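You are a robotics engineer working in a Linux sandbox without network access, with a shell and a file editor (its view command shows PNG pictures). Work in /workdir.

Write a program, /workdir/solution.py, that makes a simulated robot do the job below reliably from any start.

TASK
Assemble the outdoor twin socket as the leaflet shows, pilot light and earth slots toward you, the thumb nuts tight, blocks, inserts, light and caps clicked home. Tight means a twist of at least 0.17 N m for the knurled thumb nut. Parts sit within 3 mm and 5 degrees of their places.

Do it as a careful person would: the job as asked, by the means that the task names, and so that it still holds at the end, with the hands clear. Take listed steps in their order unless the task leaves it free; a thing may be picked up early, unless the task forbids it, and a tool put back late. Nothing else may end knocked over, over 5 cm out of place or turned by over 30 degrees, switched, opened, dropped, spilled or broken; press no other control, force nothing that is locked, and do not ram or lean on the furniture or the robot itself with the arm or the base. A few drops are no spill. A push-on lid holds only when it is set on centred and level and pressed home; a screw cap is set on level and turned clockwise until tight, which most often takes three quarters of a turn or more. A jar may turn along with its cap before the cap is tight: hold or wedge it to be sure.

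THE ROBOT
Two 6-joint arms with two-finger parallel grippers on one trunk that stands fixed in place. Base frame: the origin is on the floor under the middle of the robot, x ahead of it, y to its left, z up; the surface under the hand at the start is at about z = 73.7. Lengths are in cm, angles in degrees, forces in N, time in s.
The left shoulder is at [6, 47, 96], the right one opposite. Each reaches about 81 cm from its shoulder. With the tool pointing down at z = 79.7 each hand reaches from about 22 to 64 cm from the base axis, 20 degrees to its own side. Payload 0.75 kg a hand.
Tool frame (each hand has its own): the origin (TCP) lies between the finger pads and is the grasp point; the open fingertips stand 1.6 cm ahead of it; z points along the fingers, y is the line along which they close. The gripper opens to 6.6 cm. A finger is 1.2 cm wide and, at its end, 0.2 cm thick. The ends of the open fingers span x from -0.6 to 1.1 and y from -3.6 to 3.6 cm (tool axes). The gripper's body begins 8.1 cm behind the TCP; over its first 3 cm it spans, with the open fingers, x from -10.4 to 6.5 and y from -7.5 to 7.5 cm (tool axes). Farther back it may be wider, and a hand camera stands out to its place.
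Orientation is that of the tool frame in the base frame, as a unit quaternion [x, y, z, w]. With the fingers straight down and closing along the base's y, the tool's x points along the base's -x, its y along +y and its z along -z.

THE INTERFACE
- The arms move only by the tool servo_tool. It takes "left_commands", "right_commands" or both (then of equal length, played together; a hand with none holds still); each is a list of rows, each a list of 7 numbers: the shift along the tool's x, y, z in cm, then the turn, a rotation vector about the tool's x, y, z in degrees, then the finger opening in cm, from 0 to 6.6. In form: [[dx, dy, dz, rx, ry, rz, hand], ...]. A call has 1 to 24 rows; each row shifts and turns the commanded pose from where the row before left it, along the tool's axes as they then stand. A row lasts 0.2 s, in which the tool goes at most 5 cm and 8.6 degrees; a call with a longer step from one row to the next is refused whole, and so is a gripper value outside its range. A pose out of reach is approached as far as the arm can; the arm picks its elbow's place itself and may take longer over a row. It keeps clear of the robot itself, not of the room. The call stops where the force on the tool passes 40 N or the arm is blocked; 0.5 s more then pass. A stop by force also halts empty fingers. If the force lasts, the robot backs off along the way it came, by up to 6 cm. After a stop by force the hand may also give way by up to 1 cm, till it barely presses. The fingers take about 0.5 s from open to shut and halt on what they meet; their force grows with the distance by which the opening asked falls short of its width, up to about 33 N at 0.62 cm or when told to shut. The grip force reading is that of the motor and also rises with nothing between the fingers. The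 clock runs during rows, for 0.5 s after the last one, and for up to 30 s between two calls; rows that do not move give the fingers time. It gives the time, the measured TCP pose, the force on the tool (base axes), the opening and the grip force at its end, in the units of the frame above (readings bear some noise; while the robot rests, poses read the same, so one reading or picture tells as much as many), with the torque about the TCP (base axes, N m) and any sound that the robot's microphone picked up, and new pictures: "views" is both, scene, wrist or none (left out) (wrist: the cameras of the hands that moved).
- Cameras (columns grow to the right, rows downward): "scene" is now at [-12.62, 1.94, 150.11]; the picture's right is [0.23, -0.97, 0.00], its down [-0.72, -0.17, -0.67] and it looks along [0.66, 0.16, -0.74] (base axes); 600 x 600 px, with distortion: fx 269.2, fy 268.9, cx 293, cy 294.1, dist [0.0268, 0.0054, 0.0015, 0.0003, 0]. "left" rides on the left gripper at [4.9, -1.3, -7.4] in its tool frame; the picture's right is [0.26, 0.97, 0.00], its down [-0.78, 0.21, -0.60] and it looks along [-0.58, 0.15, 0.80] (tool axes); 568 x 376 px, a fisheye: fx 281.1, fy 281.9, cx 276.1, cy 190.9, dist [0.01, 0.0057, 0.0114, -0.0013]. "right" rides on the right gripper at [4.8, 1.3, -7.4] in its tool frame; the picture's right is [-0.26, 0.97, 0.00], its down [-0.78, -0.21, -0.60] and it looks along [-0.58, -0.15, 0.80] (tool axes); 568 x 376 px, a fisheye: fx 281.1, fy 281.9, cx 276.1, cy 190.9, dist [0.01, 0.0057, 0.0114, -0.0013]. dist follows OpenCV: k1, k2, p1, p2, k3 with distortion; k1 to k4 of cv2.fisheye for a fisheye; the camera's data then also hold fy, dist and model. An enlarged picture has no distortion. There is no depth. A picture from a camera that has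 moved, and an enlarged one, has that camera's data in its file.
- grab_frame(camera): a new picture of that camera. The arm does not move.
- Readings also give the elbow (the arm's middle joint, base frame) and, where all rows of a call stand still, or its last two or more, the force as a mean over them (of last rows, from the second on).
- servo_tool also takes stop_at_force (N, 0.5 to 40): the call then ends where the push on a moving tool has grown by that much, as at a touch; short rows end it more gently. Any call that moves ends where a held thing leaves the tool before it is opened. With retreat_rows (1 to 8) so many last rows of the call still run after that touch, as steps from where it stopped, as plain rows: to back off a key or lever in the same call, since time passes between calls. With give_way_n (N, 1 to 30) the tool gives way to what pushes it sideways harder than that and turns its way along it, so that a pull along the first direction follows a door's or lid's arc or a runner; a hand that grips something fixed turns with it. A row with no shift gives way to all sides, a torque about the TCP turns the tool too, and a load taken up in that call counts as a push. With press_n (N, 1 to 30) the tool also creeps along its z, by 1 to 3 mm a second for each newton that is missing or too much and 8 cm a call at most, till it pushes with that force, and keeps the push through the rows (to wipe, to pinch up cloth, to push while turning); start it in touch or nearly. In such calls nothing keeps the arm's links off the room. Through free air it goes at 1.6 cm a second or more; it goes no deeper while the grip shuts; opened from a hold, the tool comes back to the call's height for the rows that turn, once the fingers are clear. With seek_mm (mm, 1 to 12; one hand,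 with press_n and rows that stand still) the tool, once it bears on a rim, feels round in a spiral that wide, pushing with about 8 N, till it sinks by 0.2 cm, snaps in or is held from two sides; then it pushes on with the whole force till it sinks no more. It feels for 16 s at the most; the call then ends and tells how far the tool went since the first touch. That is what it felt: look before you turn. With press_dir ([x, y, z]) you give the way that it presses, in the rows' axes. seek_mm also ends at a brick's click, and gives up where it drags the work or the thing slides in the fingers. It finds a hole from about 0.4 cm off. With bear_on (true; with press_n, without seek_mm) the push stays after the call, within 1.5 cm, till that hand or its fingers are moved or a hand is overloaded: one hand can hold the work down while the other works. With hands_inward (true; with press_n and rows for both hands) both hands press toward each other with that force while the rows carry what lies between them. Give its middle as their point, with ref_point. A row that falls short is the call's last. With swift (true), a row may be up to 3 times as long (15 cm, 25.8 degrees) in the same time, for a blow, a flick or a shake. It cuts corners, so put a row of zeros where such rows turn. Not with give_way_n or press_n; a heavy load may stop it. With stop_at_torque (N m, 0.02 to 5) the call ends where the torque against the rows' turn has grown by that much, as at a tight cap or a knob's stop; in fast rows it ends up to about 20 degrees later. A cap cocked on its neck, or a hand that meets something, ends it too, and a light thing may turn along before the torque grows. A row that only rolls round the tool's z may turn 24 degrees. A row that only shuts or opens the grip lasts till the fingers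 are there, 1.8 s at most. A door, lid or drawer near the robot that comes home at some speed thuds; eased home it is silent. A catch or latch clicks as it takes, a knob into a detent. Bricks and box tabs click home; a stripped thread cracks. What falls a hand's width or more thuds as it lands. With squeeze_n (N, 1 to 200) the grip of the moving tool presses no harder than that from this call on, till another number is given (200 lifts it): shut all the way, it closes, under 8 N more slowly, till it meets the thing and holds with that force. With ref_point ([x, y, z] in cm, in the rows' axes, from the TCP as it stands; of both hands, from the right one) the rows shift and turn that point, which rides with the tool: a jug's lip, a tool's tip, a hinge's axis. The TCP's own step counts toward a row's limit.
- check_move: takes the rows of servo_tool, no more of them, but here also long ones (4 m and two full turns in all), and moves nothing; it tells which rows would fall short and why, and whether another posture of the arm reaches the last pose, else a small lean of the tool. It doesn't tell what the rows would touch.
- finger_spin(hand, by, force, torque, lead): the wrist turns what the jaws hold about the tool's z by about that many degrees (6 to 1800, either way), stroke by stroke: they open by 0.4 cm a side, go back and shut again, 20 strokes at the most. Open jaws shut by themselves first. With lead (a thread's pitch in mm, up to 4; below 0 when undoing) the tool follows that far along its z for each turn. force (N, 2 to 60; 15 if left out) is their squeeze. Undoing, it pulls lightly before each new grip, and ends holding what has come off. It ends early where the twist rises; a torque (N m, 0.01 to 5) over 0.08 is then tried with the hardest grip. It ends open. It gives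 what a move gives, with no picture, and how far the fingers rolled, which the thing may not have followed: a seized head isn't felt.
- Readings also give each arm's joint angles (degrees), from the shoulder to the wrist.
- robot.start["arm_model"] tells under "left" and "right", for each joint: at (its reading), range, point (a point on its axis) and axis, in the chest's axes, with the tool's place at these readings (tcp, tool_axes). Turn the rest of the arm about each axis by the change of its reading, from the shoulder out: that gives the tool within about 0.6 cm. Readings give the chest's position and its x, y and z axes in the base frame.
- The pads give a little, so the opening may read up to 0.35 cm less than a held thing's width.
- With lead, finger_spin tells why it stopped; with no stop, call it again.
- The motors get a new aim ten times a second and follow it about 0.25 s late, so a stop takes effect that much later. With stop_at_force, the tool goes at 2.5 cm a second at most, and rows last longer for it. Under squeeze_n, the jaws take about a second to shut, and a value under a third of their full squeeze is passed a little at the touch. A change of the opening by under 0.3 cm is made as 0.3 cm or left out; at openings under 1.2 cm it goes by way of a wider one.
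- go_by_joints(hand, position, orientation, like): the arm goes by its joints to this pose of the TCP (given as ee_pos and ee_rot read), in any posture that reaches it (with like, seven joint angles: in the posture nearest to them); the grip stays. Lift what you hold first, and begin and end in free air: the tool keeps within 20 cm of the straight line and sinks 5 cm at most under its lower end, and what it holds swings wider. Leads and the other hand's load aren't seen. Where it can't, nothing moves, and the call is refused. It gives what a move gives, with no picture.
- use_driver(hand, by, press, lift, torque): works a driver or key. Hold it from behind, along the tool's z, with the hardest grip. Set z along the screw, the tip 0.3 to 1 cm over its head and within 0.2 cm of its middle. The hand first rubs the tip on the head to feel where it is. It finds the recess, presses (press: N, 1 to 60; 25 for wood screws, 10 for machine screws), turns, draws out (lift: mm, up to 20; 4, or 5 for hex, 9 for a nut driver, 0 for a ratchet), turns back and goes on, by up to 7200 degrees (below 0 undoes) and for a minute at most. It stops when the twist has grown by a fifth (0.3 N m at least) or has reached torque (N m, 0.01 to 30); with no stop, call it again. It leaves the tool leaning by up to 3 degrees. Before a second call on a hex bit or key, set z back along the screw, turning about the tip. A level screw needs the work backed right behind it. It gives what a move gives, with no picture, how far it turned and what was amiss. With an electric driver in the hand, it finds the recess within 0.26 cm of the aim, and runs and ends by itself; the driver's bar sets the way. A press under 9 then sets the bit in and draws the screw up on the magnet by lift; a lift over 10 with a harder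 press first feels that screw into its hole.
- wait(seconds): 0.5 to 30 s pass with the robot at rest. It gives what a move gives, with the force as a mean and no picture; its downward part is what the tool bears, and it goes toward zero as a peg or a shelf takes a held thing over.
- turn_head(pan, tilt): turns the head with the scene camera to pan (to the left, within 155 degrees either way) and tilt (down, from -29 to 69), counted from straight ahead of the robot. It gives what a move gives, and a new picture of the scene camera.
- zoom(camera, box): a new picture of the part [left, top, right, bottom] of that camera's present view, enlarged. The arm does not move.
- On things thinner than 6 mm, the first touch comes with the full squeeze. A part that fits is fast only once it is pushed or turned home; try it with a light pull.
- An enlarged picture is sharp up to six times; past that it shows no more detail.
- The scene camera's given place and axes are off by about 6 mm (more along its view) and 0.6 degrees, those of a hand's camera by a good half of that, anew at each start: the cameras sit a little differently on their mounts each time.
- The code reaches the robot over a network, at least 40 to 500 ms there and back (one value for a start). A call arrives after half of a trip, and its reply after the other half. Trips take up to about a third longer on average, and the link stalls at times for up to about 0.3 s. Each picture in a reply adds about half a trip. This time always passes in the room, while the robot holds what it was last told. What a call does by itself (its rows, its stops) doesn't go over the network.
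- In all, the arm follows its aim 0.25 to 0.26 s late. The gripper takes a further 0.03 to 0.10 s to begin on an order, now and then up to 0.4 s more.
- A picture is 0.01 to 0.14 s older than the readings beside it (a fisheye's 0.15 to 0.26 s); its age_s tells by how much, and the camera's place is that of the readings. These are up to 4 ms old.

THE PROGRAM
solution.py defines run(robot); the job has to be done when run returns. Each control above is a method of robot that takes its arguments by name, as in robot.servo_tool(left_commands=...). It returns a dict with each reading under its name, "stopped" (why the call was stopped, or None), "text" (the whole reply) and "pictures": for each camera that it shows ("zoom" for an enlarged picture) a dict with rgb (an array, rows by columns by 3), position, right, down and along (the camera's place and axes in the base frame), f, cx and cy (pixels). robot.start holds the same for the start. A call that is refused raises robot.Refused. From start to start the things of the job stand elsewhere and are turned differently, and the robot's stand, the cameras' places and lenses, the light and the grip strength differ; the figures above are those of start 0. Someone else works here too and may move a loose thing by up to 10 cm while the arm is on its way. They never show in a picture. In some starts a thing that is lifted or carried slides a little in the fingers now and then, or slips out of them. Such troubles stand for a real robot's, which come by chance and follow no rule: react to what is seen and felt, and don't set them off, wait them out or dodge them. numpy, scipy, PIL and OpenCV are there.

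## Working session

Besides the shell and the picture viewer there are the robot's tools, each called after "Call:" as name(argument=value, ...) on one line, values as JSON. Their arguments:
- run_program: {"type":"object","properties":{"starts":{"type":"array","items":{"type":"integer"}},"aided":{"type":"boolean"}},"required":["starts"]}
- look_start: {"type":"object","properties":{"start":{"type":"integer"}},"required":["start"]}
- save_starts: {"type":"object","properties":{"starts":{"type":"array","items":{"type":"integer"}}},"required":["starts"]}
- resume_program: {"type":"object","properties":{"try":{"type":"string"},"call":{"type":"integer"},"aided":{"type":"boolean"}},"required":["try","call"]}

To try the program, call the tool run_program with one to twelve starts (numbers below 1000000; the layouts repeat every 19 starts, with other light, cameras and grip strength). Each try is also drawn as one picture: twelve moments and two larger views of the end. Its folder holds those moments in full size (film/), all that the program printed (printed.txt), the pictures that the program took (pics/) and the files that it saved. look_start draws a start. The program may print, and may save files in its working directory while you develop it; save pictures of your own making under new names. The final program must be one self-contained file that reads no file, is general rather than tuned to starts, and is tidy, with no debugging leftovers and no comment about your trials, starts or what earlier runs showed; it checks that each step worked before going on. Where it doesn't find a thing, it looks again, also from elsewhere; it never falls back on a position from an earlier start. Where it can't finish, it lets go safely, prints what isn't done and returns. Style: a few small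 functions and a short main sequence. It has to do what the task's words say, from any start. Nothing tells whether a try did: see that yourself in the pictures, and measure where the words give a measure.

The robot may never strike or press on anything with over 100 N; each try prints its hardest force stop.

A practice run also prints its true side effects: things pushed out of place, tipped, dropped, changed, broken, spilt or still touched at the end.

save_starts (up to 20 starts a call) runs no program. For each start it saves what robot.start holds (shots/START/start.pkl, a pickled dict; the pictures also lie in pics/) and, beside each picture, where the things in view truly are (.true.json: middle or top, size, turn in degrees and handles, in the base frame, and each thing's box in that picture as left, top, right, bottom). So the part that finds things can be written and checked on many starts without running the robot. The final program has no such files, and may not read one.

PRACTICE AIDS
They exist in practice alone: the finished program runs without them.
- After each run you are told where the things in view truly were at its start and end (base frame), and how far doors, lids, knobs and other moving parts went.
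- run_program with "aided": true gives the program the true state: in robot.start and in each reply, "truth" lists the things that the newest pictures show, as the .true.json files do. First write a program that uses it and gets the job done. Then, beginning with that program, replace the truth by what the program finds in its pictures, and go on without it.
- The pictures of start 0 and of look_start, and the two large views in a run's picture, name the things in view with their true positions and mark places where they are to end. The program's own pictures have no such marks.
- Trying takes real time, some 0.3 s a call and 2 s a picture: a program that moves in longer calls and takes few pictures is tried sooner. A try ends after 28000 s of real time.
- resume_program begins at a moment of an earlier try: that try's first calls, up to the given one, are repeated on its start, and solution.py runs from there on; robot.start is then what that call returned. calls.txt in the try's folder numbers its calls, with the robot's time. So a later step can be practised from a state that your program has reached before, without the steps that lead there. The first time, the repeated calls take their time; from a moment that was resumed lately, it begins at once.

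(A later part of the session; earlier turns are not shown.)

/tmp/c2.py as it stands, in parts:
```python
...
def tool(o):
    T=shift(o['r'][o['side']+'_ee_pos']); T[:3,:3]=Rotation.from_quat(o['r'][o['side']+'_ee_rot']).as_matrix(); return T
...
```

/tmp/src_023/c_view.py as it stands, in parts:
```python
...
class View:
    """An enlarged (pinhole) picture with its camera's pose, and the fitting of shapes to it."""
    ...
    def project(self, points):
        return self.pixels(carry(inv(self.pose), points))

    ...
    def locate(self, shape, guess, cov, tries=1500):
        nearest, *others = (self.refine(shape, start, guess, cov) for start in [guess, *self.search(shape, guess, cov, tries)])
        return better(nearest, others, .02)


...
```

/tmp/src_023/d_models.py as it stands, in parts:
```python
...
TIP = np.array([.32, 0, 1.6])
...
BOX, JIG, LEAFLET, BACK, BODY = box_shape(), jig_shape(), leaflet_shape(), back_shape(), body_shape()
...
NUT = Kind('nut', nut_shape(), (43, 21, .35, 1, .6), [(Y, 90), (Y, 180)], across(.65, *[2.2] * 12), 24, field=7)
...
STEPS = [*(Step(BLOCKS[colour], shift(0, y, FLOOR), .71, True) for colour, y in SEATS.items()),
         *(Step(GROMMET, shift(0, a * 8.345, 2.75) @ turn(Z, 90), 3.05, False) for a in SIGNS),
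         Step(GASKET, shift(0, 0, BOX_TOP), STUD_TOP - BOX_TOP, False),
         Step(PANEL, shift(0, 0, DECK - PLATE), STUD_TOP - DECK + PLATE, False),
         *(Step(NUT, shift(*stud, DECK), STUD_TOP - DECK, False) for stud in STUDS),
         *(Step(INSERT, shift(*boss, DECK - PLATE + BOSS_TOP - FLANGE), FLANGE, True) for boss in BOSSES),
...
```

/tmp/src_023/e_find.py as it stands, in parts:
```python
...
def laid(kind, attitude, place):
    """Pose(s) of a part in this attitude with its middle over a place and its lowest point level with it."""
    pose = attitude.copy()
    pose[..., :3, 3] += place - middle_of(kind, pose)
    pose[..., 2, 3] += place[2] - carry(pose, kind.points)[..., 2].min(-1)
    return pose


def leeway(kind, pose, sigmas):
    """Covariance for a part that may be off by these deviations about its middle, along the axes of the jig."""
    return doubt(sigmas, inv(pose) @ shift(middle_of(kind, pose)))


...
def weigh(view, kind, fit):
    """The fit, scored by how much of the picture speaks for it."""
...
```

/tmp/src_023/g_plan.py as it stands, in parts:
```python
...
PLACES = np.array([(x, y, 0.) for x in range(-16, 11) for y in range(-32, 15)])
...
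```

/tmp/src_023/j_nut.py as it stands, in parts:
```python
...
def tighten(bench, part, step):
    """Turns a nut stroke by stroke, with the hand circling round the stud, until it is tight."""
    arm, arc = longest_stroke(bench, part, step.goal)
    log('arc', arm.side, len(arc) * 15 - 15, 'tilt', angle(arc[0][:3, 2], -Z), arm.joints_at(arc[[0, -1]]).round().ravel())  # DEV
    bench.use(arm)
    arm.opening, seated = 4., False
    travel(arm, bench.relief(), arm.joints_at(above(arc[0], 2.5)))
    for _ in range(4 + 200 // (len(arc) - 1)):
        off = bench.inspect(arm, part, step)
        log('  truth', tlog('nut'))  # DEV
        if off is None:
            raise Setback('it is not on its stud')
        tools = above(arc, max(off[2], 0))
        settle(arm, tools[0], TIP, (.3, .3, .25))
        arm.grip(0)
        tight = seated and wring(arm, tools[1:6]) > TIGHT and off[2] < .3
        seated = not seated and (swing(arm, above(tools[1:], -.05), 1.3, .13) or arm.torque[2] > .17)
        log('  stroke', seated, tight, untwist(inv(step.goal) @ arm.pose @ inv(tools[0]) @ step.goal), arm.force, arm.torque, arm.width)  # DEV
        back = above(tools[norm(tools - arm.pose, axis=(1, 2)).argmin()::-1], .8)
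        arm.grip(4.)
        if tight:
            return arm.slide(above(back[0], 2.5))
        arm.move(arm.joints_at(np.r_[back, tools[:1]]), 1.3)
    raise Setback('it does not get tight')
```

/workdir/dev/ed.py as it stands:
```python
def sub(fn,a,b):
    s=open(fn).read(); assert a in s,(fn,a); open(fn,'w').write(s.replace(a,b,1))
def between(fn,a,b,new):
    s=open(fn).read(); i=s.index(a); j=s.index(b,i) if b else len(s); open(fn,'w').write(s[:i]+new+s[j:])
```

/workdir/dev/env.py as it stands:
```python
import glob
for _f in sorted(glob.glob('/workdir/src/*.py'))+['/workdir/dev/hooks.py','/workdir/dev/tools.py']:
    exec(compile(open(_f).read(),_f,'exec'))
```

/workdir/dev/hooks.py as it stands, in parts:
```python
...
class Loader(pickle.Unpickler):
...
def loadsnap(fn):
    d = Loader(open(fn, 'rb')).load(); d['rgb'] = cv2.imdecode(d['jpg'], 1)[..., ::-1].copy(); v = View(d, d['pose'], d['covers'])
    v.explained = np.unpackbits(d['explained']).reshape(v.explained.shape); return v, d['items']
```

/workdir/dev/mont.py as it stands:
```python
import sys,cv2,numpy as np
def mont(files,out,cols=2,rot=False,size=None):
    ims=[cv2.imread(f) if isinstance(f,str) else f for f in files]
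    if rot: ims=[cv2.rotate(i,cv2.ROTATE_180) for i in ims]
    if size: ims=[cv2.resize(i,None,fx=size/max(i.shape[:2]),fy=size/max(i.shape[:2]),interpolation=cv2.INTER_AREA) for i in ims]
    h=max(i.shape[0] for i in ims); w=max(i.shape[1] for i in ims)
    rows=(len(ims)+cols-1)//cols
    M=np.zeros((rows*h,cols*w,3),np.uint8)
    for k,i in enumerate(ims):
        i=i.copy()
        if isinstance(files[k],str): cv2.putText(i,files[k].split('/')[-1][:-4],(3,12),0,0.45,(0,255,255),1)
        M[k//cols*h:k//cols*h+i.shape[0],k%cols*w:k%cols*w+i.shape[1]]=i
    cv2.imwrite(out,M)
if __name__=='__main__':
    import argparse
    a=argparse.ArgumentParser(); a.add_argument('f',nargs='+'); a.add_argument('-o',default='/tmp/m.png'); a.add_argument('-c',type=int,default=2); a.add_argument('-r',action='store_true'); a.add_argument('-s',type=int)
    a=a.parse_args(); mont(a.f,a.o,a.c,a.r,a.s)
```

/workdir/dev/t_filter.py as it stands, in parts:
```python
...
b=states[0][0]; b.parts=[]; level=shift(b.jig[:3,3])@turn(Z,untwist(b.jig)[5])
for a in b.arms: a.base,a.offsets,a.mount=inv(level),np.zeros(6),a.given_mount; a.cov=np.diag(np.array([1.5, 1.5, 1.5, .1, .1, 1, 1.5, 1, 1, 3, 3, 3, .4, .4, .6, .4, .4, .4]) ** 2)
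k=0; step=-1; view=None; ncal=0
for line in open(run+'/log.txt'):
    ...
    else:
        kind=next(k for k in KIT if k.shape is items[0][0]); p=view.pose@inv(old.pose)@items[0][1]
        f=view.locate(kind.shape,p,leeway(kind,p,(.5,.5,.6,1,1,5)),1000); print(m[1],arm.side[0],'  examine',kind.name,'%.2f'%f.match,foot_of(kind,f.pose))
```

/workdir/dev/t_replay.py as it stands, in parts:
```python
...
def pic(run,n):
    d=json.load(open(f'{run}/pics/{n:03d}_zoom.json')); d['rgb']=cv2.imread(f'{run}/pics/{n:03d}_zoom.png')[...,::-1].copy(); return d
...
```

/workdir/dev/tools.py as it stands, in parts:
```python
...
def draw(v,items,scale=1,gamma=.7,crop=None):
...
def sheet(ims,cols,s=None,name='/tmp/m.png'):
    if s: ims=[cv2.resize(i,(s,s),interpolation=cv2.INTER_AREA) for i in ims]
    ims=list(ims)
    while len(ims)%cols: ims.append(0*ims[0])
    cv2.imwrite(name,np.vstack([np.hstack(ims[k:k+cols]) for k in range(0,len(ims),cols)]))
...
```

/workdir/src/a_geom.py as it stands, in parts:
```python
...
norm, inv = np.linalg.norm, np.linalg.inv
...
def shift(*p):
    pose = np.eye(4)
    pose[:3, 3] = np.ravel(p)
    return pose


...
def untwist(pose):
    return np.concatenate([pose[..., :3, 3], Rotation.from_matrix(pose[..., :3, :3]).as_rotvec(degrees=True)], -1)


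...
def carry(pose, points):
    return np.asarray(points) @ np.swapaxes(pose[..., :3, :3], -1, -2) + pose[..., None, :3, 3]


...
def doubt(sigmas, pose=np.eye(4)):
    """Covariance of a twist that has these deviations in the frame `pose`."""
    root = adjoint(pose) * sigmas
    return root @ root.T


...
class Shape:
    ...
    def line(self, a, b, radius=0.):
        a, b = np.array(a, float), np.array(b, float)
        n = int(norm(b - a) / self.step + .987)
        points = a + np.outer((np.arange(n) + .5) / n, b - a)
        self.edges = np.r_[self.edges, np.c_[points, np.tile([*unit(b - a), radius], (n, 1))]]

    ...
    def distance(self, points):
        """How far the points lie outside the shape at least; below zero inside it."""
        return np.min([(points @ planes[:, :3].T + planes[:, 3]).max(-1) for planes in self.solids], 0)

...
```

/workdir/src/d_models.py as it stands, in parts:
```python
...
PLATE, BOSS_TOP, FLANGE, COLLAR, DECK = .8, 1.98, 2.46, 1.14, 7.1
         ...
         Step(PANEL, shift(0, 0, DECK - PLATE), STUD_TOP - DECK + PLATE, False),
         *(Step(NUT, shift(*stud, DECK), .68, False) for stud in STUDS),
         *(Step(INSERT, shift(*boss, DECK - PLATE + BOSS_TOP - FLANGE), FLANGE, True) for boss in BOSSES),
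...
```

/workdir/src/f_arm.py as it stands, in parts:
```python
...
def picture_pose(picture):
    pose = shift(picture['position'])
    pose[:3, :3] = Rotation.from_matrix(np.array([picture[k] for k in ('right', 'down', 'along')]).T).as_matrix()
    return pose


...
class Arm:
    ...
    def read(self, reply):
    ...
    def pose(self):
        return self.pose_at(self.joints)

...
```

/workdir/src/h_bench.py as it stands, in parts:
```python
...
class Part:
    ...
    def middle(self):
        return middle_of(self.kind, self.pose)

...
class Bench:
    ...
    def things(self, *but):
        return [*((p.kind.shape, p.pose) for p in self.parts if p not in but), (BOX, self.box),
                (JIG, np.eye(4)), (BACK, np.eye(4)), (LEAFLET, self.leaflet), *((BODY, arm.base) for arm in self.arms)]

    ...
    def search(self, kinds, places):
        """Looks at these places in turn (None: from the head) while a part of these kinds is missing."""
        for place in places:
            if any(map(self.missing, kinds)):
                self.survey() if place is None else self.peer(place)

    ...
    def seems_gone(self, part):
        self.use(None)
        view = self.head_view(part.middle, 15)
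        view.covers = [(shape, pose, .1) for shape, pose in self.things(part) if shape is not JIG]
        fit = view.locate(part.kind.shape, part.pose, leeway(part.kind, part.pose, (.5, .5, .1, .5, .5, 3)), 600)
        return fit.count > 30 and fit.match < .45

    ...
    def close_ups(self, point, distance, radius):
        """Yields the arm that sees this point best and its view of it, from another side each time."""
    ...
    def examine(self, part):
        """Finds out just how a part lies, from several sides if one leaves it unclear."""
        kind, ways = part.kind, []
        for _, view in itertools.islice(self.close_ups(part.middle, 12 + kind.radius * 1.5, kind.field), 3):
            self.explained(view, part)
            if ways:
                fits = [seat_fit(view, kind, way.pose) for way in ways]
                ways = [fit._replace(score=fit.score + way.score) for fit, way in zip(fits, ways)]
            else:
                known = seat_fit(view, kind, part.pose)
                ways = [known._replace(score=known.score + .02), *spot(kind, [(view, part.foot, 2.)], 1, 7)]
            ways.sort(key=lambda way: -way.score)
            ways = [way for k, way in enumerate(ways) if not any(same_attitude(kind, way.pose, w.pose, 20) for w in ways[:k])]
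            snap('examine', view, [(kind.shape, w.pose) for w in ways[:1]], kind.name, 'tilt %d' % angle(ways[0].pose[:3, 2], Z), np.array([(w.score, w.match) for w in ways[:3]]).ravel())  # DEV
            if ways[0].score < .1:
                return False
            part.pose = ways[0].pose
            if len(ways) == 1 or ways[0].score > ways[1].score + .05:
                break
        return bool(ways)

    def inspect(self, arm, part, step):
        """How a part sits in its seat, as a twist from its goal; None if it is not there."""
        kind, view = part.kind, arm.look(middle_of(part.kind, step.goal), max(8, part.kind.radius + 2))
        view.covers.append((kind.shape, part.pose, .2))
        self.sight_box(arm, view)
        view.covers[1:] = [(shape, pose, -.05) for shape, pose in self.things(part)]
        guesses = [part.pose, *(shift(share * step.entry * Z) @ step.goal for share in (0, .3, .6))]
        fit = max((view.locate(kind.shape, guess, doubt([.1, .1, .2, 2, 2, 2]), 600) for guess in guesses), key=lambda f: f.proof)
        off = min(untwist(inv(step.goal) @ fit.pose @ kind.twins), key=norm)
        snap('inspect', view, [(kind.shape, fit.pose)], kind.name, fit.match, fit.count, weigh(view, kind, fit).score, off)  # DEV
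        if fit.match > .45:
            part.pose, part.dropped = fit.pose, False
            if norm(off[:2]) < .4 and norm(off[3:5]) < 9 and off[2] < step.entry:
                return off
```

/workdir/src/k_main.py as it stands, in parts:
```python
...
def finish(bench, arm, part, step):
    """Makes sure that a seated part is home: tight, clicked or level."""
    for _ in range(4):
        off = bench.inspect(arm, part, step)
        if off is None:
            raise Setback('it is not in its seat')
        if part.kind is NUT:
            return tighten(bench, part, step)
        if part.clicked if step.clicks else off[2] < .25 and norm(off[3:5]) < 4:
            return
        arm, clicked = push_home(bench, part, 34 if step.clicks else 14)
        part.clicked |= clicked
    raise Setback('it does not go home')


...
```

```bash
cd /workdir; python - <<'EOF'
exec(open('/workdir/dev/ed.py').read())
f='dev/t_filter.py'
sub(f,"    m=re.search(r'#(\\d+)_(box",'''    m=re.search(r'#(\\d+)_held',line)
    if m: o,it=loadsnap(f'{run}/snaps/{m[1]}_held.pkl'); held=inv(o.pose)@it[0][1]; held_old=it[0][1]
    if ' seen ' in line:
        g=STEPS[step].goal; T=[np.array(x.split(),float) for x in re.findall(r'\\[([-\\d. ]+)\\] -?\\d+\\.0 \\d',line)]
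        T=min(T,key=lambda t:norm(t[:2]-g[:2,3]))-[*g[:2,3],0] if T else ''
        print('SEEN',step,arm.side[0],(view.pose@held-g)[:3,3]-STEPS[step].entry*Z,'truth',T,'old',re.sub(' +',' ',line.split('seen')[1].split(']')[0]))
    if 'first stroke' in line: print('SEEN   ',re.sub(' +',' ',line.strip()))
    m=re.search(r'#(\\d+)_(box''')
EOF
for n in 20 41 24; do python dev/t_filter.py 023_start$n > /tmp/f$n.txt 2>&1; done & for n in 61 25; do python dev/t_filter.py 023_start$n > /tmp/f$n.txt 2>&1; done; wait; for n in 20 41 24 61 25; do echo == $n; sed -E 's/ +/ /g; s/\[ /[/g; s/\| old.*//' /tmp/f$n.txt | grep -E 'SEEN (7|8|9|10|\[)|Error' | cut -c1-110; done
```

```text
== 20
SEEN 7 l [-0.01 -0.02 -0.33] truth [-0.05 -0.01 1.3 ] old [0.09 0. -0.16 -0.13 0.12 0.16
SEEN [504 1011] first stroke 310 [-0.03 -0. 0.44 -0.41 0.09 60.32] [1.2 -1.5 0.7] [0.22 0.07 0.02]
SEEN 8 r [0.06 0.13 -0.43] truth [-0.05 -0.08 1.3 ] old [0.1 0.14 -0.35 0.84 -0.57 -0.18
SEEN 8 r [0.02 0.09 -0.07] truth [-0.15 -0.07 1.7 ] old [0.04 0.12 -0.04 0.93 -1.55 -0.03
SEEN [580 1194] first stroke 80 [-0.05 0.22 0.36 0.19 0.06 -69.5 ] [-4. -5.8 -1.7] [0.07 0.03 0.07]
SEEN 9 l [-0.15 -0.02 -0.41] truth [-0.02 -0.03 1.3 ] old [-0.04 -0.07 -0.2 0.11 -1.25 -0.31
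SEEN [768 1624] first stroke 290 [0.03 0.02 0.42 0.37 -0.18 80.33] [3.2 -2.4 1.7] [0.2 0. 0.08]
SEEN 10 r [-0.01 -0.02 -0.11] truth [-0.08 -0.06 1.5 ] old [-0.02 0.02 -0.17 -0.34 0.33 -0.43
SEEN [839 1804] first stroke 140 [-0.01 -0.02 0.36 -0.24 0.24 -129.82] [-2. -3.2 4.9] [-0.03 0.15 0.06]
== 41
SEEN 7 l [-0. -0.04 -0.32] truth [0.04 0.06 1.4 ] old [-0.01 -0.03 -0.1 -0.23 -0.42 0.22
SEEN [422 808] first stroke 310 [-0.02 0.03 0.49 0.27 0.03 60.25] [2. -3. -0.2] [0.03 0.1 0.01]
SEEN 8 r [0.03 0.04 -0.3 ] truth [0.05 0.05 1.4 ] old [0.05 0.02 -0.09 -0.2 0.27 0.21
SEEN [492 967] first stroke 100 [0.1 -0.14 0.54 -0.13 -0.05 -89.98] [-6.3 -7.7 4.1] [0.18 -0.08 0.05]
SEEN 9 l [0.15 0.08 -0.38] truth [0.01 -0.04 1.4 ] old [0.03 -0.17 -0.23 -0.71 -0.07 -0.25
SEEN 9 l [-0.01 -0.1 -0.24] truth [-0.08 -0.15 1.5 ] old [-0.07 0.04 -0.08 -0.24 0.49 -0.31
SEEN [660 1293] first stroke 140 [-0.08 -0.02 0.65 -0.5 0.17 -129.55] [-5.5 3.7 -0.6] [-0.04 -0.06 0. ]
SEEN 9 l [0.06 -0.04 -0.31] truth [-0.09 -0.06 1.4 ] old [0.04 -0.02 -0.15 -0.07 -0.21 -0.07
SEEN [691 1336] first stroke 140 [0.02 -0.07 0.48 0.16 -0.6 -129.71] [-8.3 4.1 2.3] [0.14 -0.02 0.1 ]
SEEN 10 r [-0.01 -0.02 -0.33] truth [0. -0.06 1.4 ] old [-0.08 0.02 -0.17 0.68 0.38 0.15
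SEEN [820 1602] first stroke 320 [-0.02 0.04 0.44 -0.05 -0.04 50.42] [5.5 5.8 -0.4] [-0.11 0.12 0.07]
== 24
SEEN 7 l [-0.05 -0.05 -0.32] truth [-0.13 -0.07 1.4 ] old [0.08 -0.02 -0.14 -0.32 -0.68 -0.06
SEEN [527 879] first stroke 280 [0.04 -0.01 0.54 0.14 -0.17 -12.32] [-0.9 0.1 5. ] [-0.1 -0.13 -0.07]
SEEN 8 r [0.03 -0.11 -0.21] truth [0.03 -0.03 1.4 ] old [-0.04 0.12 -0.02 2. 0.05 -0.48
SEEN [612 1054] first stroke 110 [0.01 0.02 0.63 -0.14 0.15 -99.94] [-7. -8. 2.3] [0.15 0.04 0.05]
SEEN 9 l [-0.08 0. -0.45] truth [0.17 -0.02 1.4 ] old [-0.05 -0.03 -0.16 -0.83 -0.3 0.05
SEEN [777 1370] first stroke 70 [-0.07 -0.01 0.51 0.23 0.05 -59.19] [-5.8 3.2 -1. ] [-0.05 -0.06 0.05]
SEEN 10 r [0.02 0.01 -0.37] truth [0.03 -0.07 1.4 ] old [-0.02 -0.03 -0.26 -0.89 0.25 -0.29
SEEN [912 1608] first stroke 310 [-0.13 -0.08 0.44 0.14 -0.14 60.47] [-1.5 -2.4 -3.8] [0.01 0.11 0.04]
== 61
SEEN 7 l [0.03 -0.06 -0.3 ] truth [0.05 -0.02 1.3 ] old [-0.03 0.04 -0.16 -0.35 -0.11 -0.04
SEEN [429 814] first stroke 310 [-0.05 0.04 0.46 0.12 0.2 60.3 ] [3.9 -4.2 -1. ] [0.12 0.04 0.06]
SEEN 8 r [0.01 0.02 -0.3 ] truth [0.15 0. 1.3 ] old [0.09 -0.04 -0.24 -0.02 0.32 -0.37
SEEN [506 978] first stroke 80 [0.11 -0.06 0.42 0.11 -0.51 -69.97] [-4.2 -5.6 3.2] [0.24 0.14 0.05]
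SEEN 9 l [0.07 0.08 -0.4 ] truth [0.08 -0.04 1.3 ] old [-0.13 0.06 -0.25 -0.16 1.15 0.06
SEEN 9 l [0.04 0.09 -0.24] truth [-0.02 -0.03 1.4 ] old [-0.11 0.04 -0.13 -0.54 3.97 -0.33
SEEN [739 1387] first stroke 260 [-0.02 0.05 0.43 0.11 -0.52 110.4 ] [-5.1 3.7 -1.4] [-0.05 -0.06 0.06]
== 25
SEEN 7 l [0.1 0.16 -0.32] truth [0.06 0.13 1.3 ] old [0.11 -0.15 -0.26 -1.39 -0.39 -0.58
SEEN 7 l [0.09 0.17 -0.31] truth [-0.03 0.03 1.3 ] old [0.03 -0.15 -0.23 -1.69 -0.14 0.05
SEEN 7 l [-0.03 0.09 -0.21] truth [-0.04 0.13 1.3 ] old [0.05 -0.05 -0.16 -1.75 -0.47 0.45
SEEN [403 669] first stroke 200 [-0.01 -0.04 0.45 0.31 0.21 170.7 ] [-5.5 4.4 1.2] [0.04 -0.03 0.1 ]
SEEN 8 r [-0. 0.09 -0.3 ] truth [0.03 0.07 1.4 ] old [0.1 0.05 -0.17 1.04 0.53 0.15
SEEN [477 834] first stroke 140 [0.08 -0.1 0.44 0.27 0.11 -130.09] [-1.8 -2.3 -2.3] [-0.02 0.13 0.01]
SEEN 9 l [0. -0.1 -0.29] truth [-0.16 -0.16 1.4 ] old [0.13 0.03 -0.08 -0.57 0.54 0.29
SEEN 9 l [0.19 0.08 -0.35] truth [-0.06 0.05 1.3 ] old [-0.12 0.04 -0.15 -0.99 -0.87 -0.15
SEEN [630 1108] first stroke 130 [-0.02 -0.04 0.46 0.29 -0.2 -119.55] [-7.3 5.8 1.9] [0.09 0.09 0.08]
SEEN 10 r [0.07 0.08 -0.32] truth [0.16 -0.04 1.3 ] old [0. -0.09 -0.2 -0.32 0.65 -0.13
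SEEN [759 1379] first stroke 290 [-0.01 -0.08 0.4 -0.36 0.09 80.34] [3.5 3.6 0.3] [0.05 0.12 0.07]
```

```bash
cd /workdir; python - <<'EOF'
exec(open('/workdir/dev/ed.py').read())
sub('src/d_models.py',"shift(*stud, DECK), .68, False","shift(*stud, DECK), .52, False")
sub('src/j_nut.py',"max(off[2], 0))","max(off[2], -.1))")
sub('src/j_nut.py',"off[2] < .3","off[2] < .25")
f='dev/t_filter.py'
sub(f,"    else:\n        kind=next",'''        if step<15 and step!=done:
            done=step; st=STEPS[step+1]; b.parts.append(Part(STEPS[step].kind,STEPS[step].goal)); b.sight_box=lambda *a:0; off=b.inspect(A,Part(st.kind,shift(st.entry*Z)@st.goal),st); b.sight_box=sb; b.parts.pop()
            print(m[1],'  EMPTY',last[0],'%.2f %d %.2f'%tuple(last[1:4]),last[4],'FALSE'*(off is not None))
    else:
        kind=next''')
sub(f,"k=0; step=-1;","k=0; done=step=-1;")
EOF
for n in 20 41; do python dev/t_filter.py 023_start$n > /tmp/f$n.txt 2>&1; done & for n in 24 25; do python dev/t_filter.py 023_start$n > /tmp/f$n.txt 2>&1; done; wait; for n in 20 41 24 25; do sed -E 's/ +/ /g; s/\[ /[/g; s/\| old.*//' /tmp/f$n.txt | grep -E 'EMPTY|Error' | cut -c11-110; done | sort; cat /tmp/f{20,41,24,25}.txt | grep ' inspect' | sed -E 's/ +/ /g; s/(red|blue|green) //' | awk '{k=$3; if(!(k in m)||$4<m[k])m[k]=$4; if(!(k in s)||$6<s[k])s[k]=$6} END{for(k in m)print k,m[k],s[k]}'
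```

```text
cap 0.29 155 -0.00 [0.05 0.05 0.09 0.23 -2.92 -0. ] 
cap 0.33 170 -0.04 [0.05 -0.03 0.22 -1.07 -3.72 -0. ] 
cap 0.35 161 0.03 [0.1 0.08 0.06 -0.11 -3.04 -0. ] 
cap 0.42 120 0.11 [-0.06 0.14 1.31 2.82 0.81 -0.04] 
cap 0.45 178 0.03 [-0.01 0.21 -0.85 -3.04 5.77 -0.03] 
cap 0.46 179 0.01 [0.27 -0.05 -0.85 -6.43 0.94 0. ] FALSE
cap 0.51 149 0.03 [0.23 -0.17 -0.87 -10.25 2.31 0.01] 
cap 0.60 102 0.10 [-0.2 0.17 -0.77 -6.75 5.95 -0.04] FALSE
gasket 0.46 137 0.11 [-0.06 0.01 0.2 4.65 -1.5 0.27] FALSE
gasket 0.49 182 0.15 [-0. 0.02 -0.43 0.42 -0.12 0.04] FALSE
gasket 0.50 168 0.14 [-0.02 -0.01 -0.33 0.95 -0.18 0.11] FALSE
gasket 0.51 178 0.15 [-0.02 0.02 -0.33 1.27 0.43 0.23] FALSE
green block 0.32 280 -0.08 [-0.03 -0.01 0.53 -0.03 -0.4 0.38] 
green block 0.32 286 -0.05 [-0.15 0.05 0.38 0.99 1.45 -2.08] 
green block 0.39 290 -0.04 [-0.05 0. 0.42 -2.83 -0.19 0.13] 
green block 0.56 157 0.20 [0.03 -0.01 0.23 0.27 -0.37 -0.48] FALSE
grommet 0.00 0 -0.00 [0. 0. 3.1 0. 0. 0. ] 
grommet 0.00 0 -0.00 [0. 0. 3.1 0. 0. 0. ] 
grommet 0.00 0 -0.00 [0. 0. 3.1 0. 0. 0. ] 
grommet 0.00 0 -0.00 [0. 0. 3.1 0. 0. 0. ] 
grommet 0.00 0 -0.00 [0. 0. 3.1 0. 0. 0. ] 
grommet 0.00 0 -0.00 [0. 0. 3.1 0. 0. 0. ] 
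grommet 0.00 0 -0.00 [0. 0. 3.1 0. 0. 0. ] 
grommet 0.53 196 0.14 [-0.02 -0.35 -0.21 0.11 2.86 0.29] FALSE
insert 0.43 120 0.03 [-0.13 -0.18 -0.43 5. -1.1 0. ] 
insert 0.48 128 0.07 [0.02 -0.1 -0.49 3.87 1.49 -0.6 ] FALSE
insert 0.49 138 0.07 [-0.23 0.09 0.17 2.03 -4.76 1.07] FALSE
insert 0.53 82 0.07 [-0.09 0. -0.3 0.98 0.41 0.15] FALSE
insert 0.53 99 0.06 [-0.1 -0.07 -0.41 5.99 -0.26 -0.38] FALSE
insert 0.60 88 0.08 [-0.11 -0.19 -0.44 2.55 -1.95 -0.03] FALSE
insert 0.71 65 0.11 [-0.11 -0.04 -0.14 -0.42 0.43 -0.37] FALSE
insert 0.86 52 0.14 [-0.02 -0.04 -0.39 0.48 -0.61 0. ] FALSE
light 0.58 124 -0.13 [0.24 0.01 0.3 -0.01 4.63 -0. ] FALSE
light 0.60 126 -0.13 [0.28 0.04 0.42 -0.72 4.02 0. ] FALSE
light 0.61 125 -0.13 [0.26 0.05 0.32 -0.73 2.84 0. ] FALSE
light 0.62 125 -0.13 [0.27 0.04 0.35 -0.68 2.95 -0. ] FALSE
nut 0.00 0 -0.00 [0. 0. 0.52 0. 0. 0. ] 
nut 0.00 0 -0.00 [0. 0. 0.52 0. 0. 0. ] 
nut 0.00 0 -0.00 [0. 0. 0.52 0. 0. 0. ] 
nut 0.00 0 -0.00 [0. 0. 0.52 0. 0. 0. ] 
nut 0.00 0 -0.00 [0. 0. 0.52 0. 0. 0. ] 
nut 0.00 0 -0.00 [0. 0. 0.52 0. 0. 0. ] 
nut 0.00 0 -0.00 [0. 0. 0.52 0. 0. 0. ] 
nut 0.00 0 -0.00 [0. 0. 0.52 0. 0. 0. ] 
nut 0.00 0 -0.00 [0. 0. 0.52 0. 0. 0. ] 
nut 0.00 0 -0.00 [0. 0. 0.52 0. 0. 0. ] 
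nut 0.00 0 -0.00 [0. 0. 0.52 0. 0. 0. ] 
nut 0.00 0 -0.00 [0. 0. 0.52 0. 0. 0. ] 
nut 0.06 80 -0.12 [-0.14 0.01 0.66 -0.31 -1.15 -0.01] 
nut 0.19 36 -0.05 [-0.49 0.21 0.67 -0.32 -0.55 0. ] 
nut 0.19 68 -0.07 [-0.29 0.11 0.72 -0.72 -2.52 0. ] 
nut 0.21 67 -0.05 [0.16 -0.25 -0.83 0.41 0.36 -0. ] 
panel 0.42 522 0.15 [-0.05 0.08 -0.57 0.2 1.58 0.46] 
panel 0.47 523 0.18 [-0.05 0.04 -0.68 0.04 0.3 -0.01] FALSE
panel 0.48 572 0.20 [0.03 -0.01 -0.66 -0.11 -0.15 -0.12] FALSE
panel 0.51 426 0.20 [-0.04 -0.07 -0.36 0.16 0.14 -0.12] FALSE
red block 0.36 254 -0.03 [-0.31 -0.39 -0.33 5.65 -6.45 2.42] 
red block 0.44 218 0.13 [0.16 -0.21 0.08 3.15 -0.44 -0.27] 
red block 0.46 172 0.04 [0.25 -0.24 -0.47 2.57 2.31 0.11] FALSE
red block 0.48 241 0.05 [0. 0.02 0.05 4.23 1.14 -0.04] FALSE
light 0.76 0.38
insert 0.87 0.24
cap 0.66 0.28
nut 0.66 -0.03
block 0.65 0.30
gasket 0.78 0.38
panel 0.71 0.37
grommet 0.80 0.33
```

```bash
cd /workdir; for n in 20 41 24 25 61; do grep ' inspect nut' /tmp/f$n.txt | sed -E 's/ +/ /g' | awk -v n=$n '$6<.33{print n,$0}' | cut -c1-150; done | head -30
```

```text
41 215 inspect nut 0.83 103 0.10 [-0.04 -0.08 0.3 0.88 0.18 0.13] | old nut 0.83 103 0.10 [-0.04 -0.08 0.43 0.97 0.2 -0. ]
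41 241 inspect nut 0.69 112 0.31 [-0.01 -0.1 -0.02 -0.06 -0.12 -0. ] | old nut 0.67 112 0.30 [-0.03 -0.14 0.14 0.12 0.04 -0.03]
41 247 inspect nut 0.75 105 0.30 [ 0.01 -0.08 -0.06 -0.04 -0.74 0. ] | old nut 0.75 113 0.31 [ 0.01 -0.15 0.09 -0.11 -0.46 -0. ]
41 249 inspect nut 0.72 112 0.29 [-0.07 -0.11 -0.02 -0.11 -0.46 0.01] | old nut 0.73 112 0.30 [-0.05 -0.15 0.12 0.16 -0.06 0. ]
25 124 inspect nut 0.79 104 -0.03 [-0.04 0.06 0.46 0.52 -0.33 -0.06] | old nut 0.78 104 -0.06 [-0.04 0.02 0.5 0.17 -0.34 0. ]
25 138 inspect nut 0.66 103 0.32 [ 0.07 0.04 -0.11 0.88 0.41 0. ] | old nut 0.69 103 0.34 [ 0.11 0. 0.08 -2.84 -1.3 0.01]
```

```bash
cd /workdir; python dev/mont.py runs/023_start41/snaps/215_inspect.jpg runs/023_start25/snaps/124_inspect.jpg runs/023_start41/snaps/204_inspect.jpg -c 3 -s 480
```

```text
(no output)
```

View /tmp/m.png

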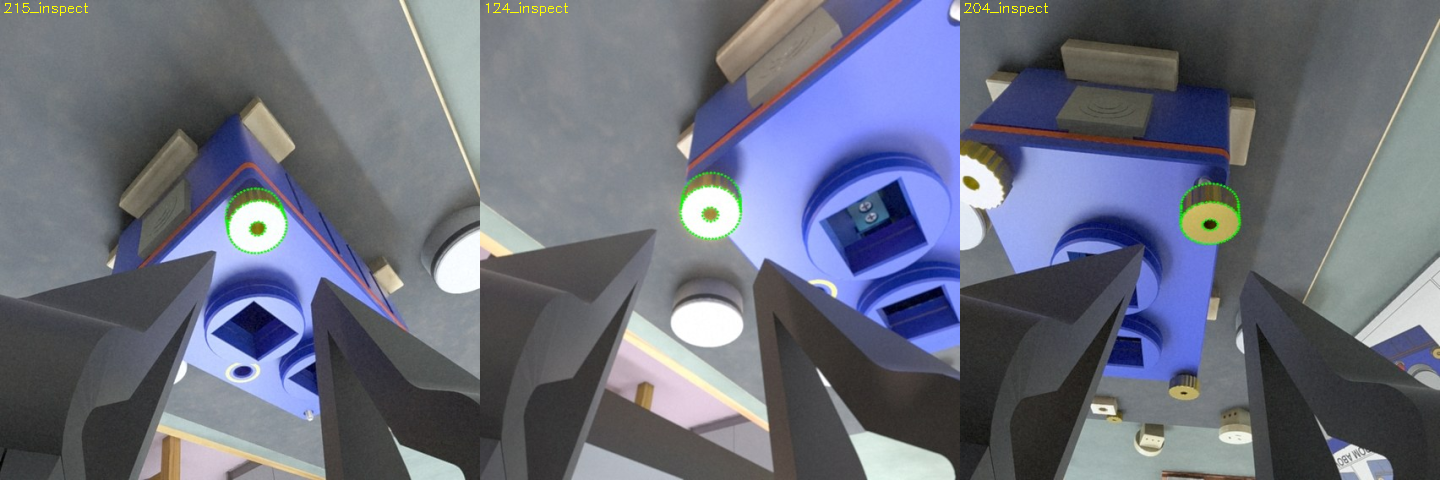

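```bash
cd /workdir; python - <<'EOF'
exec(open('/workdir/dev/ed.py').read())
f='src/h_bench.py'
sub(f,"for _, view in itertools.islice(self.close_ups(part.middle, 12 + kind.radius * 1.5, kind.field), 3):","for least, (_, view) in zip((.1, .18, .26), self.close_ups(part.middle, 12 + kind.radius * 1.5, kind.field)):")
sub(f,'''            if ways[0].score < .1:
                return False
            part.pose = ways[0].pose
            if len(ways) == 1 or ways[0].score > ways[1].score + .05:
                break
''','''            if ways[0].score < least:
                ways = []
                continue
            part.pose = ways[0].pose
            if len(ways) == 1 or ways[0].score > ways[1].score + .05:
                break
''')
sub(f,"        if fit.match > .45:\n            part.pose, part.dropped","        if fit.match > .45 and (part.clicked or kind is NUT or weigh(view, kind, fit).score > .21):\n            part.pose, part.dropped")
EOF
cat > dev/t_stock.py <<'EOF'
exec(open('/workdir/dev/t_replay.py').read().split("if __name__")[0])
import warnings; warnings.simplefilter('ignore')
rng=np.random.default_rng(0); T=collections.defaultdict(list); G=collections.defaultdict(list)
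for run in sys.argv[1:]:
    b=Loader(open(sorted(glob.glob(run+'/state/*.pkl'),key=lambda f:int(f.split('/')[-1][:-4]))[0],'rb')).load()[0]
    views=[View(p,inv(b.jig)@picture_pose(p)) for p in (pic(run,n) for n in range(12,21) if os.path.exists(f'{run}/pics/{n:03d}_zoom.png')) if p['f']>1200]
    def test(p):
        v=min(views,key=lambda v: abs(v.project([p.middle]) / v.size - .5).max())
        v.covers=[(s,q,.1) for s,q in b.things(p) if s is not JIG]
        f=v.locate(p.kind.shape,p.pose,leeway(p.kind,p.pose,(.5,.5,.1,.5,.5,3)),600); return (round(f.match,2),round(weigh(v,p.kind,f).score,2),f.count)
    for p in b.parts:
        n=p.kind.name.split()[-1]; r=test(p); T[n].append(r)
        if r[0]<.55 or r[1]<.2: print(run[5:],n,p.middle.round(1),r)
        if p.kind.radius<5:
            old=p.pose
            while 1:
                at=PLACES[rng.integers(len(PLACES))]; p.pose=laid(p.kind,old,at)
                if all(s.distance(carry(inv(q),[p.middle]))[0]>p.kind.radius*.8 for s,q in b.things(p)+[(p.kind.shape,old)] if s is not JIG): break
            G[n].append(test(p)); p.pose=old
for n in T: print(n,'true',np.percentile(np.array(T[n]),[10,25,50],axis=0).T.round(2).tolist(),'ghost',np.percentile(np.array(G[n] or [[0,0,0]]),[50,90,100],axis=0).T.round(2).tolist())
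EOF
python dev/t_stock.py runs/023_start* runs/022_start* 2>&1 | sed 's/np.float64//g'
```

```text
023_start20 insert [  4.1 -15.9   1.7] ((0.08), (-0.09), 279)
023_start24 insert [ 8.2 12.   1.6] ((0.1), (-0.08), 274)
023_start25 grommet [  7.9 -13.9   1.6] ((0.07), (-0.09), 214)
023_start41 grommet [ 5.8 11.9  1.5] ((0.09), (-0.07), 207)
023_start61 grommet [-10.9   2.1   1.5] ((0.06), (-0.1), 236)
023_start70 nut [ 6.  11.9  0.7] ((0.25), (-0.13), 86)
023_start70 insert [  4.  -19.8   1.8] ((0.13), (-0.05), 281)
022_start22 grommet [ 6.  12.1  1.5] ((0.28), (-0.03), 52)
022_start23 grommet [ 8.5 -3.9  1.6] ((0.51), (0.12), 106)
022_start27 nut [ 4.  12.   0.5] ((0.26), (-0.13), 94)
022_start27 cap [-11.9   3.8   1.3] ((0.08), (-0.1), 226)
022_start31 nut [ 4.1 12.   0.5] ((0.28), (-0.06), 58)
022_start31 insert [ 8.9 10.9  1.8] ((0.12), (-0.06), 219)
022_start32 nut [ 5.1 11.8  0.7] ((0.12), (-0.14), 106)
022_start32 insert [  4.  -19.9   1.8] ((0.07), (-0.1), 281)
022_start33 cap [-13.    9.1   1.3] ((0.09), (-0.1), 229)
022_start35 cap [  5.2 -16.8   1.5] ((0.1), (-0.08), 228)
022_start35 insert [ 7.9 11.9  1.7] ((0.12), (-0.07), 273)
022_start37 grommet [  4.8 -19.9   1.6] ((0.07), (-0.1), 235)
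panel true [[0.64, 0.65, 0.66], [0.4, 0.41, 0.43], [827.0, 827.0, 828.0]] ghost [[0.0, 0.0, 0.0], [0.0, 0.0, 0.0], [0.0, 0.0, 0.0]]
gasket true [[0.79, 0.8, 0.81], [0.51, 0.52, 0.52], [513.0, 513.0, 513.0]] ghost [[0.0, 0.0, 0.0], [0.0, 0.0, 0.0], [0.0, 0.0, 0.0]]
block true [[0.65, 0.67, 0.7], [0.31, 0.35, 0.39], [191.0, 200.0, 284.0]] ghost [[0.09, 0.24, 0.48], [-0.14, -0.07, 0.0], [205.5, 293.0, 296.0]]
nut true [[0.82, 0.87, 0.88], [0.45, 0.48, 0.49], [105.0, 106.0, 106.0]] ghost [[0.11, 0.42, 0.66], [-0.14, 0.0, 0.08], [106.0, 106.0, 130.0]]
cap true [[0.55, 0.77, 0.79], [0.29, 0.48, 0.5], [219.3, 225.0, 226.0]] ghost [[0.1, 0.21, 0.31], [-0.08, 0.0, 0.04], [226.0, 228.0, 230.0]]
insert true [[0.11, 0.73, 0.89], [-0.07, 0.4, 0.5], [248.0, 258.5, 274.0]] ghost [[0.1, 0.25, 0.37], [-0.08, 0.01, 0.04], [268.0, 278.4, 281.0]]
light true [[0.63, 0.68, 0.73], [0.3, 0.32, 0.36], [158.0, 171.5, 174.0]] ghost [[0.13, 0.4, 0.42], [-0.12, 0.03, 0.06], [149.0, 174.0, 176.0]]
grommet true [[0.08, 0.62, 0.76], [-0.08, 0.3, 0.4], [211.2, 218.5, 235.0]] ghost [[0.1, 0.37, 0.84], [-0.07, 0.04, 0.38], [234.0, 280.8, 286.0]]
```

```bash
cd /workdir; python - <<'EOF'
exec(open('/workdir/dev/ed.py').read())
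sub('src/h_bench.py',"return fit.count > 30 and fit.match < .45","return fit.count > 40 and weigh(view, part.kind, fit).score < .1")
EOF
(python dev/t_plan.py 0 0 1 2 3 4 5 6 7 8 > /tmp/p1.txt 2>&1 &) ; (python dev/t_plan.py 0 9 10 11 12 13 14 15 16 17 18 > /tmp/p2.txt 2>&1 &); dev/lg.sh 023_start20 . | awk -F'[][ ]' '$2>=232 && $2<=345' | cut -c1-170 | head -120
```

```text
[232 498] put [-0. 0.04 -0.]
[239 510] #063_examine green block tilt 0 [0.42 0.8 0.27 0.76 0.25 0.71]
[239 510] plan left cost 3.5 take 0.2 w 1.60 tilt 15 skew [-0. -0. 0.] [-47. 42. 84. -1. 69. 6.]
[242 516] #064_pick 0.72 242 [0.01 -0.06 -0.12 0.72 0.2 -0.16]
[242 516] settle [0.04 0.17 1.88] [0.18 -2.56 0.58 -0.01 1.46 0.09]
[243 518] settle [-0. 0.08 -0.09] [0.07 0.16 -0.05 -0.01 0.13 -0.11]
[243 518] settle [0. 0.08 1.51] [0.07 -1.65 -0.17 -0.04 2.05 -0.03]
[244 519] settle [-0.18 0.12 -0.16] [-0.09 0.34 -0.14 -0.02 0.48 -0.03]
[245 521] settle [-0.03 -0.08 0.11] [-0.09 -0.03 -0.18 -0.02 0.24 -0.03]
[246 523] gripped 1.51 of 1.60 force 31.00 off [-0.02 -0. -0.12 -0. 0.03 0.]
[248 524] #065_held 0.71 [-0.01 0.01 0.04 -0.35 0.34 0.31] n 157 w 1.51 
[248 524] place 1 2 3.25 [0. -4.4 0.41 0. 0. 180.] [-44. 57. 52. -13. 60. -136.]
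[252 534] #066_held 0.73 [0.08 -0.11 -0.16 6.57 -0.97 2.6] n 176 w 1.51 SLID
[252 534] #067_box 0.78 449 [0. 0.01 0.02 -0.13 0.06 -0.03]
[252 534] settle [0.26 -0.16 1.66] [-2.14 -5.13 6.49 6.09 -5.95 -2.22]
[253 536] settle [0.12 0.05 -0.1] [0.11 0.23 -0.27 0.02 0.06 -0.12]
[254 538] peck [-0.05 0.03 -0.12] [0. -0.72 -0.03] [-7.7 8.1 6.5]
[256 541] peck [0.06 -0.11 -0.2] [0.44 -0.5 0.24] [3. -2. 0.2]
[258 544] peck [-0.11 0.12 -0.13] [-0.05 -0.85 -0.28] [-2.1 1.7 2.5]
[260 548] peck [-0.07 0.04 -0.11] [0.15 -0.76 -0.19] [-3.3 2.9 1.2]
[262 549] #068_held 0.68 [-0. -0.01 0.01 0.87 -0. 0.3] n 176 w 1.51 
[262 549] #069_box 0.78 408 [-0. -0. 0.01 -0.09 0.07 -0.03]
[262 549] settle [0.16 -0.18 -0.2] [-0.01 0.43 -0.42 -0.02 -0.44 0.54]
[263 552] settle [0.01 0.02 0.23] [-0. -0.27 0.07 0.08 0.15 -0.06]
[264 553] peck [0.02 0.07 -0.15] [-0.28 -0.1 0.17] [-4.8 5.5 2.7]
[266 557] peck [0.05 -0.07 -0.15] [-0.04 -0.11 -0.09] [-1.8 1.3 0.7]
[268 560] peck [0.05 -0.08 -0.11] [-0.03 -0.17 0.11] [-1.7 1.1 0.]
[270 563] peck [0.03 -0.09 -0.04] [-0.06 -0.23 0.02] [0.5 0.8 0.6]
[272 564] #070_held 0.65 [-0. -0.04 0. 1.69 -0.01 0.58] n 176 w 1.51 
[272 564] #071_box 0.78 408 [0.01 0. 0.01 -0.02 0.07 0.01]
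[272 564] settle [0.08 -0.04 -0.11] [-0.42 -1.12 2.32 1.05 -2.37 0.18]
[273 568] peck [0.02 -0.02 -0.01] [-0.09 1.49 0.01] [1.4 -0.8 1.4]
[275 571] peck [-0.03 -0.03 -0.14] [0.12 1.54 -0.15] [-2.7 3. 3.3]
[277 574] peck [0.14 -0.16 0.16] [0.44 1.98 0.11] [1.1 -1.3 0.7]
[279 577] peck [-0.12 0.06 -0.15] [0.2 1.59 -0.02] [0.5 0.6 3.]
[281 579] #072_held 0.66 [-0.01 -0.01 0.02 1.01 -0.12 0.17] n 176 w 1.51 
[281 579] #073_box 0.80 404 [-0.01 0. -0.01 -0.01 0.01 -0.02]
[281 579] settle [0.08 0.03 -0.07] [-0.69 -3.07 6.05 1.63 -5.47 0.55]
[282 582] peck [-0.27 0.16 -0.14] [0.26 2.56 0.02] [-2.8 3.4 2.8]
[284 585] peck [-0.18 0.07 -0.16] [0.27 2.84 -0.11] [-5.7 5.8 5.5]
[286 588] peck [0. -0.02 -0.19] [0.52 3.3 -0.16] [2.4 -0.1 6.9]
[288 591] peck [-0.02 -0.09 -0.18] [0.46 3.01 -0.24] [-5.6 6.7 5.2]
[290 592] #074_held 0.68 [-0. 0.02 -0.01 -1.07 -0.61 -0.22] n 176 w 1.51 
[290 592] #075_box 0.78 409 [0.02 0.01 0. 0. 0.03 0.]
[290 592] settle [0.15 -0.27 -0.03] [-0.65 -1.23 2.35 1.37 -3.01 0.24]
[291 595] settle [-0.08 -0.26 0.2] [-0.29 0.23 -0.88 0.25 0.47 -0.26]
[292 597] settle [0.13 -0.1 0.3] [0.06 0.28 -1.13 -0.02 0.8 -0.16]
[293 598] settle [0.1 -0.04 -0.04] [0.07 0.04 0.04 -0.12 -0.31 -0.16]
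[294 600] peck [0.04 -0.07 -0.05] [0.23 -0.08 0.19] [0.1 -0.6 1.3]
[296 603] peck [-0.09 -0.06 -0.17] [0.42 -0.2 0.27] [0.6 -0.3 1.]
[298 606] peck [-0.08 0.09 -0.21] [0.06 -0.02 -0.11] [-2.5 3.3 2.5]
[300 610] peck [-0.05 -0.02 -0.16] [0.73 0.48 -0.15] [-1.1 0.4 1.4]
[302 611] #076_held 0.68 [0.03 -0.04 -0.08 1.46 -0.56 0.69] n 177 w 1.51 
[302 611] #077_box 0.79 418 [-0.01 -0.02 0.01 -0.01 0.07 -0.]
[302 611] settle [0.2 -0.11 0.13] [-0.47 -1.88 3.36 1.16 -3.45 0.91]
[303 614] settle [0. -0. 0.24] [-0.05 -0.31 0.12 0.17 0.08 0.21]
[304 616] peck [-0.06 -0.04 -0.15] [-0.09 -0.19 -0.07] [-7.6 7.5 7.]
[306 619] peck [0.06 -0.01 -0.18] [-0.46 -0.28 0.19] [-3.2 3.9 1.]
[308 622] peck [-0.01 -0.04 -0.13] [0.03 0.12 0.35] [0.9 -1.6 1.]
[310 626] peck [-0.1 0.02 -0.12] [0.08 0.16 -0.03] [0.7 0.3 2.1]
[311 627] SETBACK it does not go in 
[316 636] #078_held 0.73 [-0.04 0.2 0.04 -8.23 -0.95 -4.3] n 171 w 1.51 SLID
[316 636] settle [0.11 -0.03 1.46] [-3.38 -0.17 -2.61 7.28 4.5 -9.1]
[317 639] settle [0.05 -0.17 0.02] [-0.13 0.11 -0.32 0.06 0.01 -0.4]
[318 640] put [0.04 -0.12 0.02]
[326 653] #079_examine green block tilt 0 [0.47 0.75 0.38 0.77 0.23 0.58]
[326 653] plan left cost 4.2 take 1.0 w 1.60 tilt 14 skew [-0. -0. -0.] [-49. 27. 115. 11. 26. 143.]
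[330 664] #080_pick 0.78 209 [-0. -0.01 -0.32 -0.03 -0.11 0.09]
[330 664] settle [-0.11 0.14 2.15] [-0. -3.16 -0.34 -1.56 3.84 2.09]
[331 666] settle [0.04 -0.11 0.07] [-0.01 0.05 -0.3 -0.27 0.26 0.49]
[331 666] settle [0.04 -0.11 1.67] [-0.01 -2.35 -0.4 -1.51 2.68 1.87]
[332 668] settle [-0.05 -0.03 0.05] [-0.02 -0.18 0.28 -0.01 -0.42 -0.13]
[333 669] gripped 1.51 of 1.60 force 31.10 off [-0.01 0. -0.05 -0. 0.24 -0.]
[335 671] #081_held 0.76 [0.09 0.01 -0.26 0.28 0.28 0.16] n 158 w 1.51 
[335 671] place 0 2 3.25 [0. -4.4 0.41 0. 0. 0.] [-44. 58. 52. -14. 60. -135.]
[339 684] #082_held 0.71 [0. -0.03 0. 0.94 -0.24 0.62] n 163 w 1.51 
[339 684] #083_box 0.74 578 [-0.02 0.01 -0.02 0. 0.03 -0.01]
[339 684] settle [0.11 -0.13 1.53] [-0.26 -1.21 -0.7 1. 1.48 -0.68]
[340 687] settle [-0.09 -0.18 0.13] [-0.23 -0.02 -0.22 0.18 0.06 -0.48]
[341 688] settle [0.05 -0.02 0.13] [-0.03 -0.01 -0.26 0.18 0.22 -0.28]
[342 690] peck [-0.05 0.03 -0.6] [0.25 0.29 -0.29] [-2.5 2.9 3.1]
[343 690] #084_held 0.72 [-0.06 -0. 0.04 0.5 -1.87 0.4] n 149 w 1.51 
[343 690] #085_box 0.71 528 [-0.02 0.01 -0.01 0.03 -0.04 -0.09]
[343 690] seen [-0.01 0.1 -0.66 2.1 -0.28 -0.51] -0.60
[345 695] push 6 [0.05 -4.36 0.36] [-1.4 0.7 11.3] 1.51
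```

```bash
cd /workdir; cat > /tmp/t.py <<'EOF'
exec(open('/workdir/dev/env.py').read())
R='runs/023_start20/snaps/'
v0,i0=loadsnap(R+'065_held.pkl'); v,i=loadsnap(R+'066_held.pkl'); tool=v.covers[0][1]; g=inv(i0[0][1])@v0.covers[0][1]; S=i[0][0]
play=doubt((.12, .05, .12, 1.2, 2.5, 1.2), g @ shift(TIP))
a=v.locate(S,tool@inv(g),play,600); b=v.locate(S,tool@inv(g),16*play,1500)
for f in (a,b): print(f.match,f.proof,f.count,untwist(shift(-TIP) @ inv(tool) @ f.pose @ g @ shift(TIP)))
sheet([draw(v0,i0,crop=480),draw(v,[(S,a.pose)],crop=480),draw(v,i,crop=480)],3)
EOF
python /tmp/t.py; grep -h SLID runs/02[23]_*/log.txt | sed -E 's/ +/ /g; s/\[ /[/g'
```

```text
0.6761759696199158 74.8683405864812 159 [ 0.052  0.009 -0.101  0.112 -0.965 -0.046]
0.6892700687630134 76.80475890896395 159 [ 0.065  0.006 -0.138 -0.049 -1.025 -0.205]
[128 310] #039_held 0.67 [0.14 -0.05 -0.21 -1.18 2.53 -0.31] n 162 w 1.54 SLID
[161 351] #054_held 0.84 [0.05 0.05 -0.02 11.48 0.72 6.47] n 153 w 5.70 SLID
[235 477] #069_held 0.79 [-0.12 -0.03 0.18 3.41 -3. 1.66] n 135 w 1.52 SLID
[73 160] #027_held 0.71 [0.07 0.02 0.03 -4.61 1.7 2.65] n 74 w 2.05 SLID
[98 216] #031_held 0.74 [-0.07 -0.02 -0.02 4.57 -0.28 -5.4 ] n 243 w 4.46 SLID
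[129 323] #050_held 0.79 [-0.02 0.04 -0.04 5.91 0.14 3.4 ] n 119 w 5.58 SLID
[95 231] #031_held 0.71 [-0.01 -0.01 0.04 12.14 -0.46 -6.89] n 178 w 5.75 SLID
[350 732] #092_held 0.82 [0.03 0.05 -0.11 -1.7 -0.19 -0.52] n 55 w 0.99 SLID
[71 147] #027_held 0.94 [-0.06 -0.05 0.04 9.71 -0.19 7.05] n 100 w 3.31 SLID
[252 534] #066_held 0.73 [0.08 -0.11 -0.16 6.57 -0.97 2.6 ] n 176 w 1.51 SLID
[316 636] #078_held 0.73 [-0.04 0.2 0.04 -8.23 -0.95 -4.3 ] n 171 w 1.51 SLID
[92 187] #030_held 0.83 [-0.37 0.03 -0.32 -5.34 -0.63 2.45] n 243 w 4.53 SLID
[367 625] #093_held 0.83 [0. -0. -0.02 0.19 -0.04 -0.02] n 101 w 1.00 SLID
[683 1324] #209_held 0.69 [0.23 -0.03 -0.18 10. -6.67 -3.12] n 87 w 2.19 SLID
[992 1962] #303_held 0.61 [0.01 -0.02 0.01 8.1 0.49 2.24] n 110 w 1.44 SLID
[77 183] #028_held 0.93 [0.03 -0.02 0.04 -7.87 0.2 13.9 ] n 127 w 3.36 SLID
[74 173] #027_held 0.71 [0.07 0.02 -0.08 -11.14 1.77 6.34] n 85 w 2.13 SLID
[98 228] #031_held 0.72 [-0. 0.01 -0.05 4.5 0.33 -5.4 ] n 241 w 4.44 SLID
```

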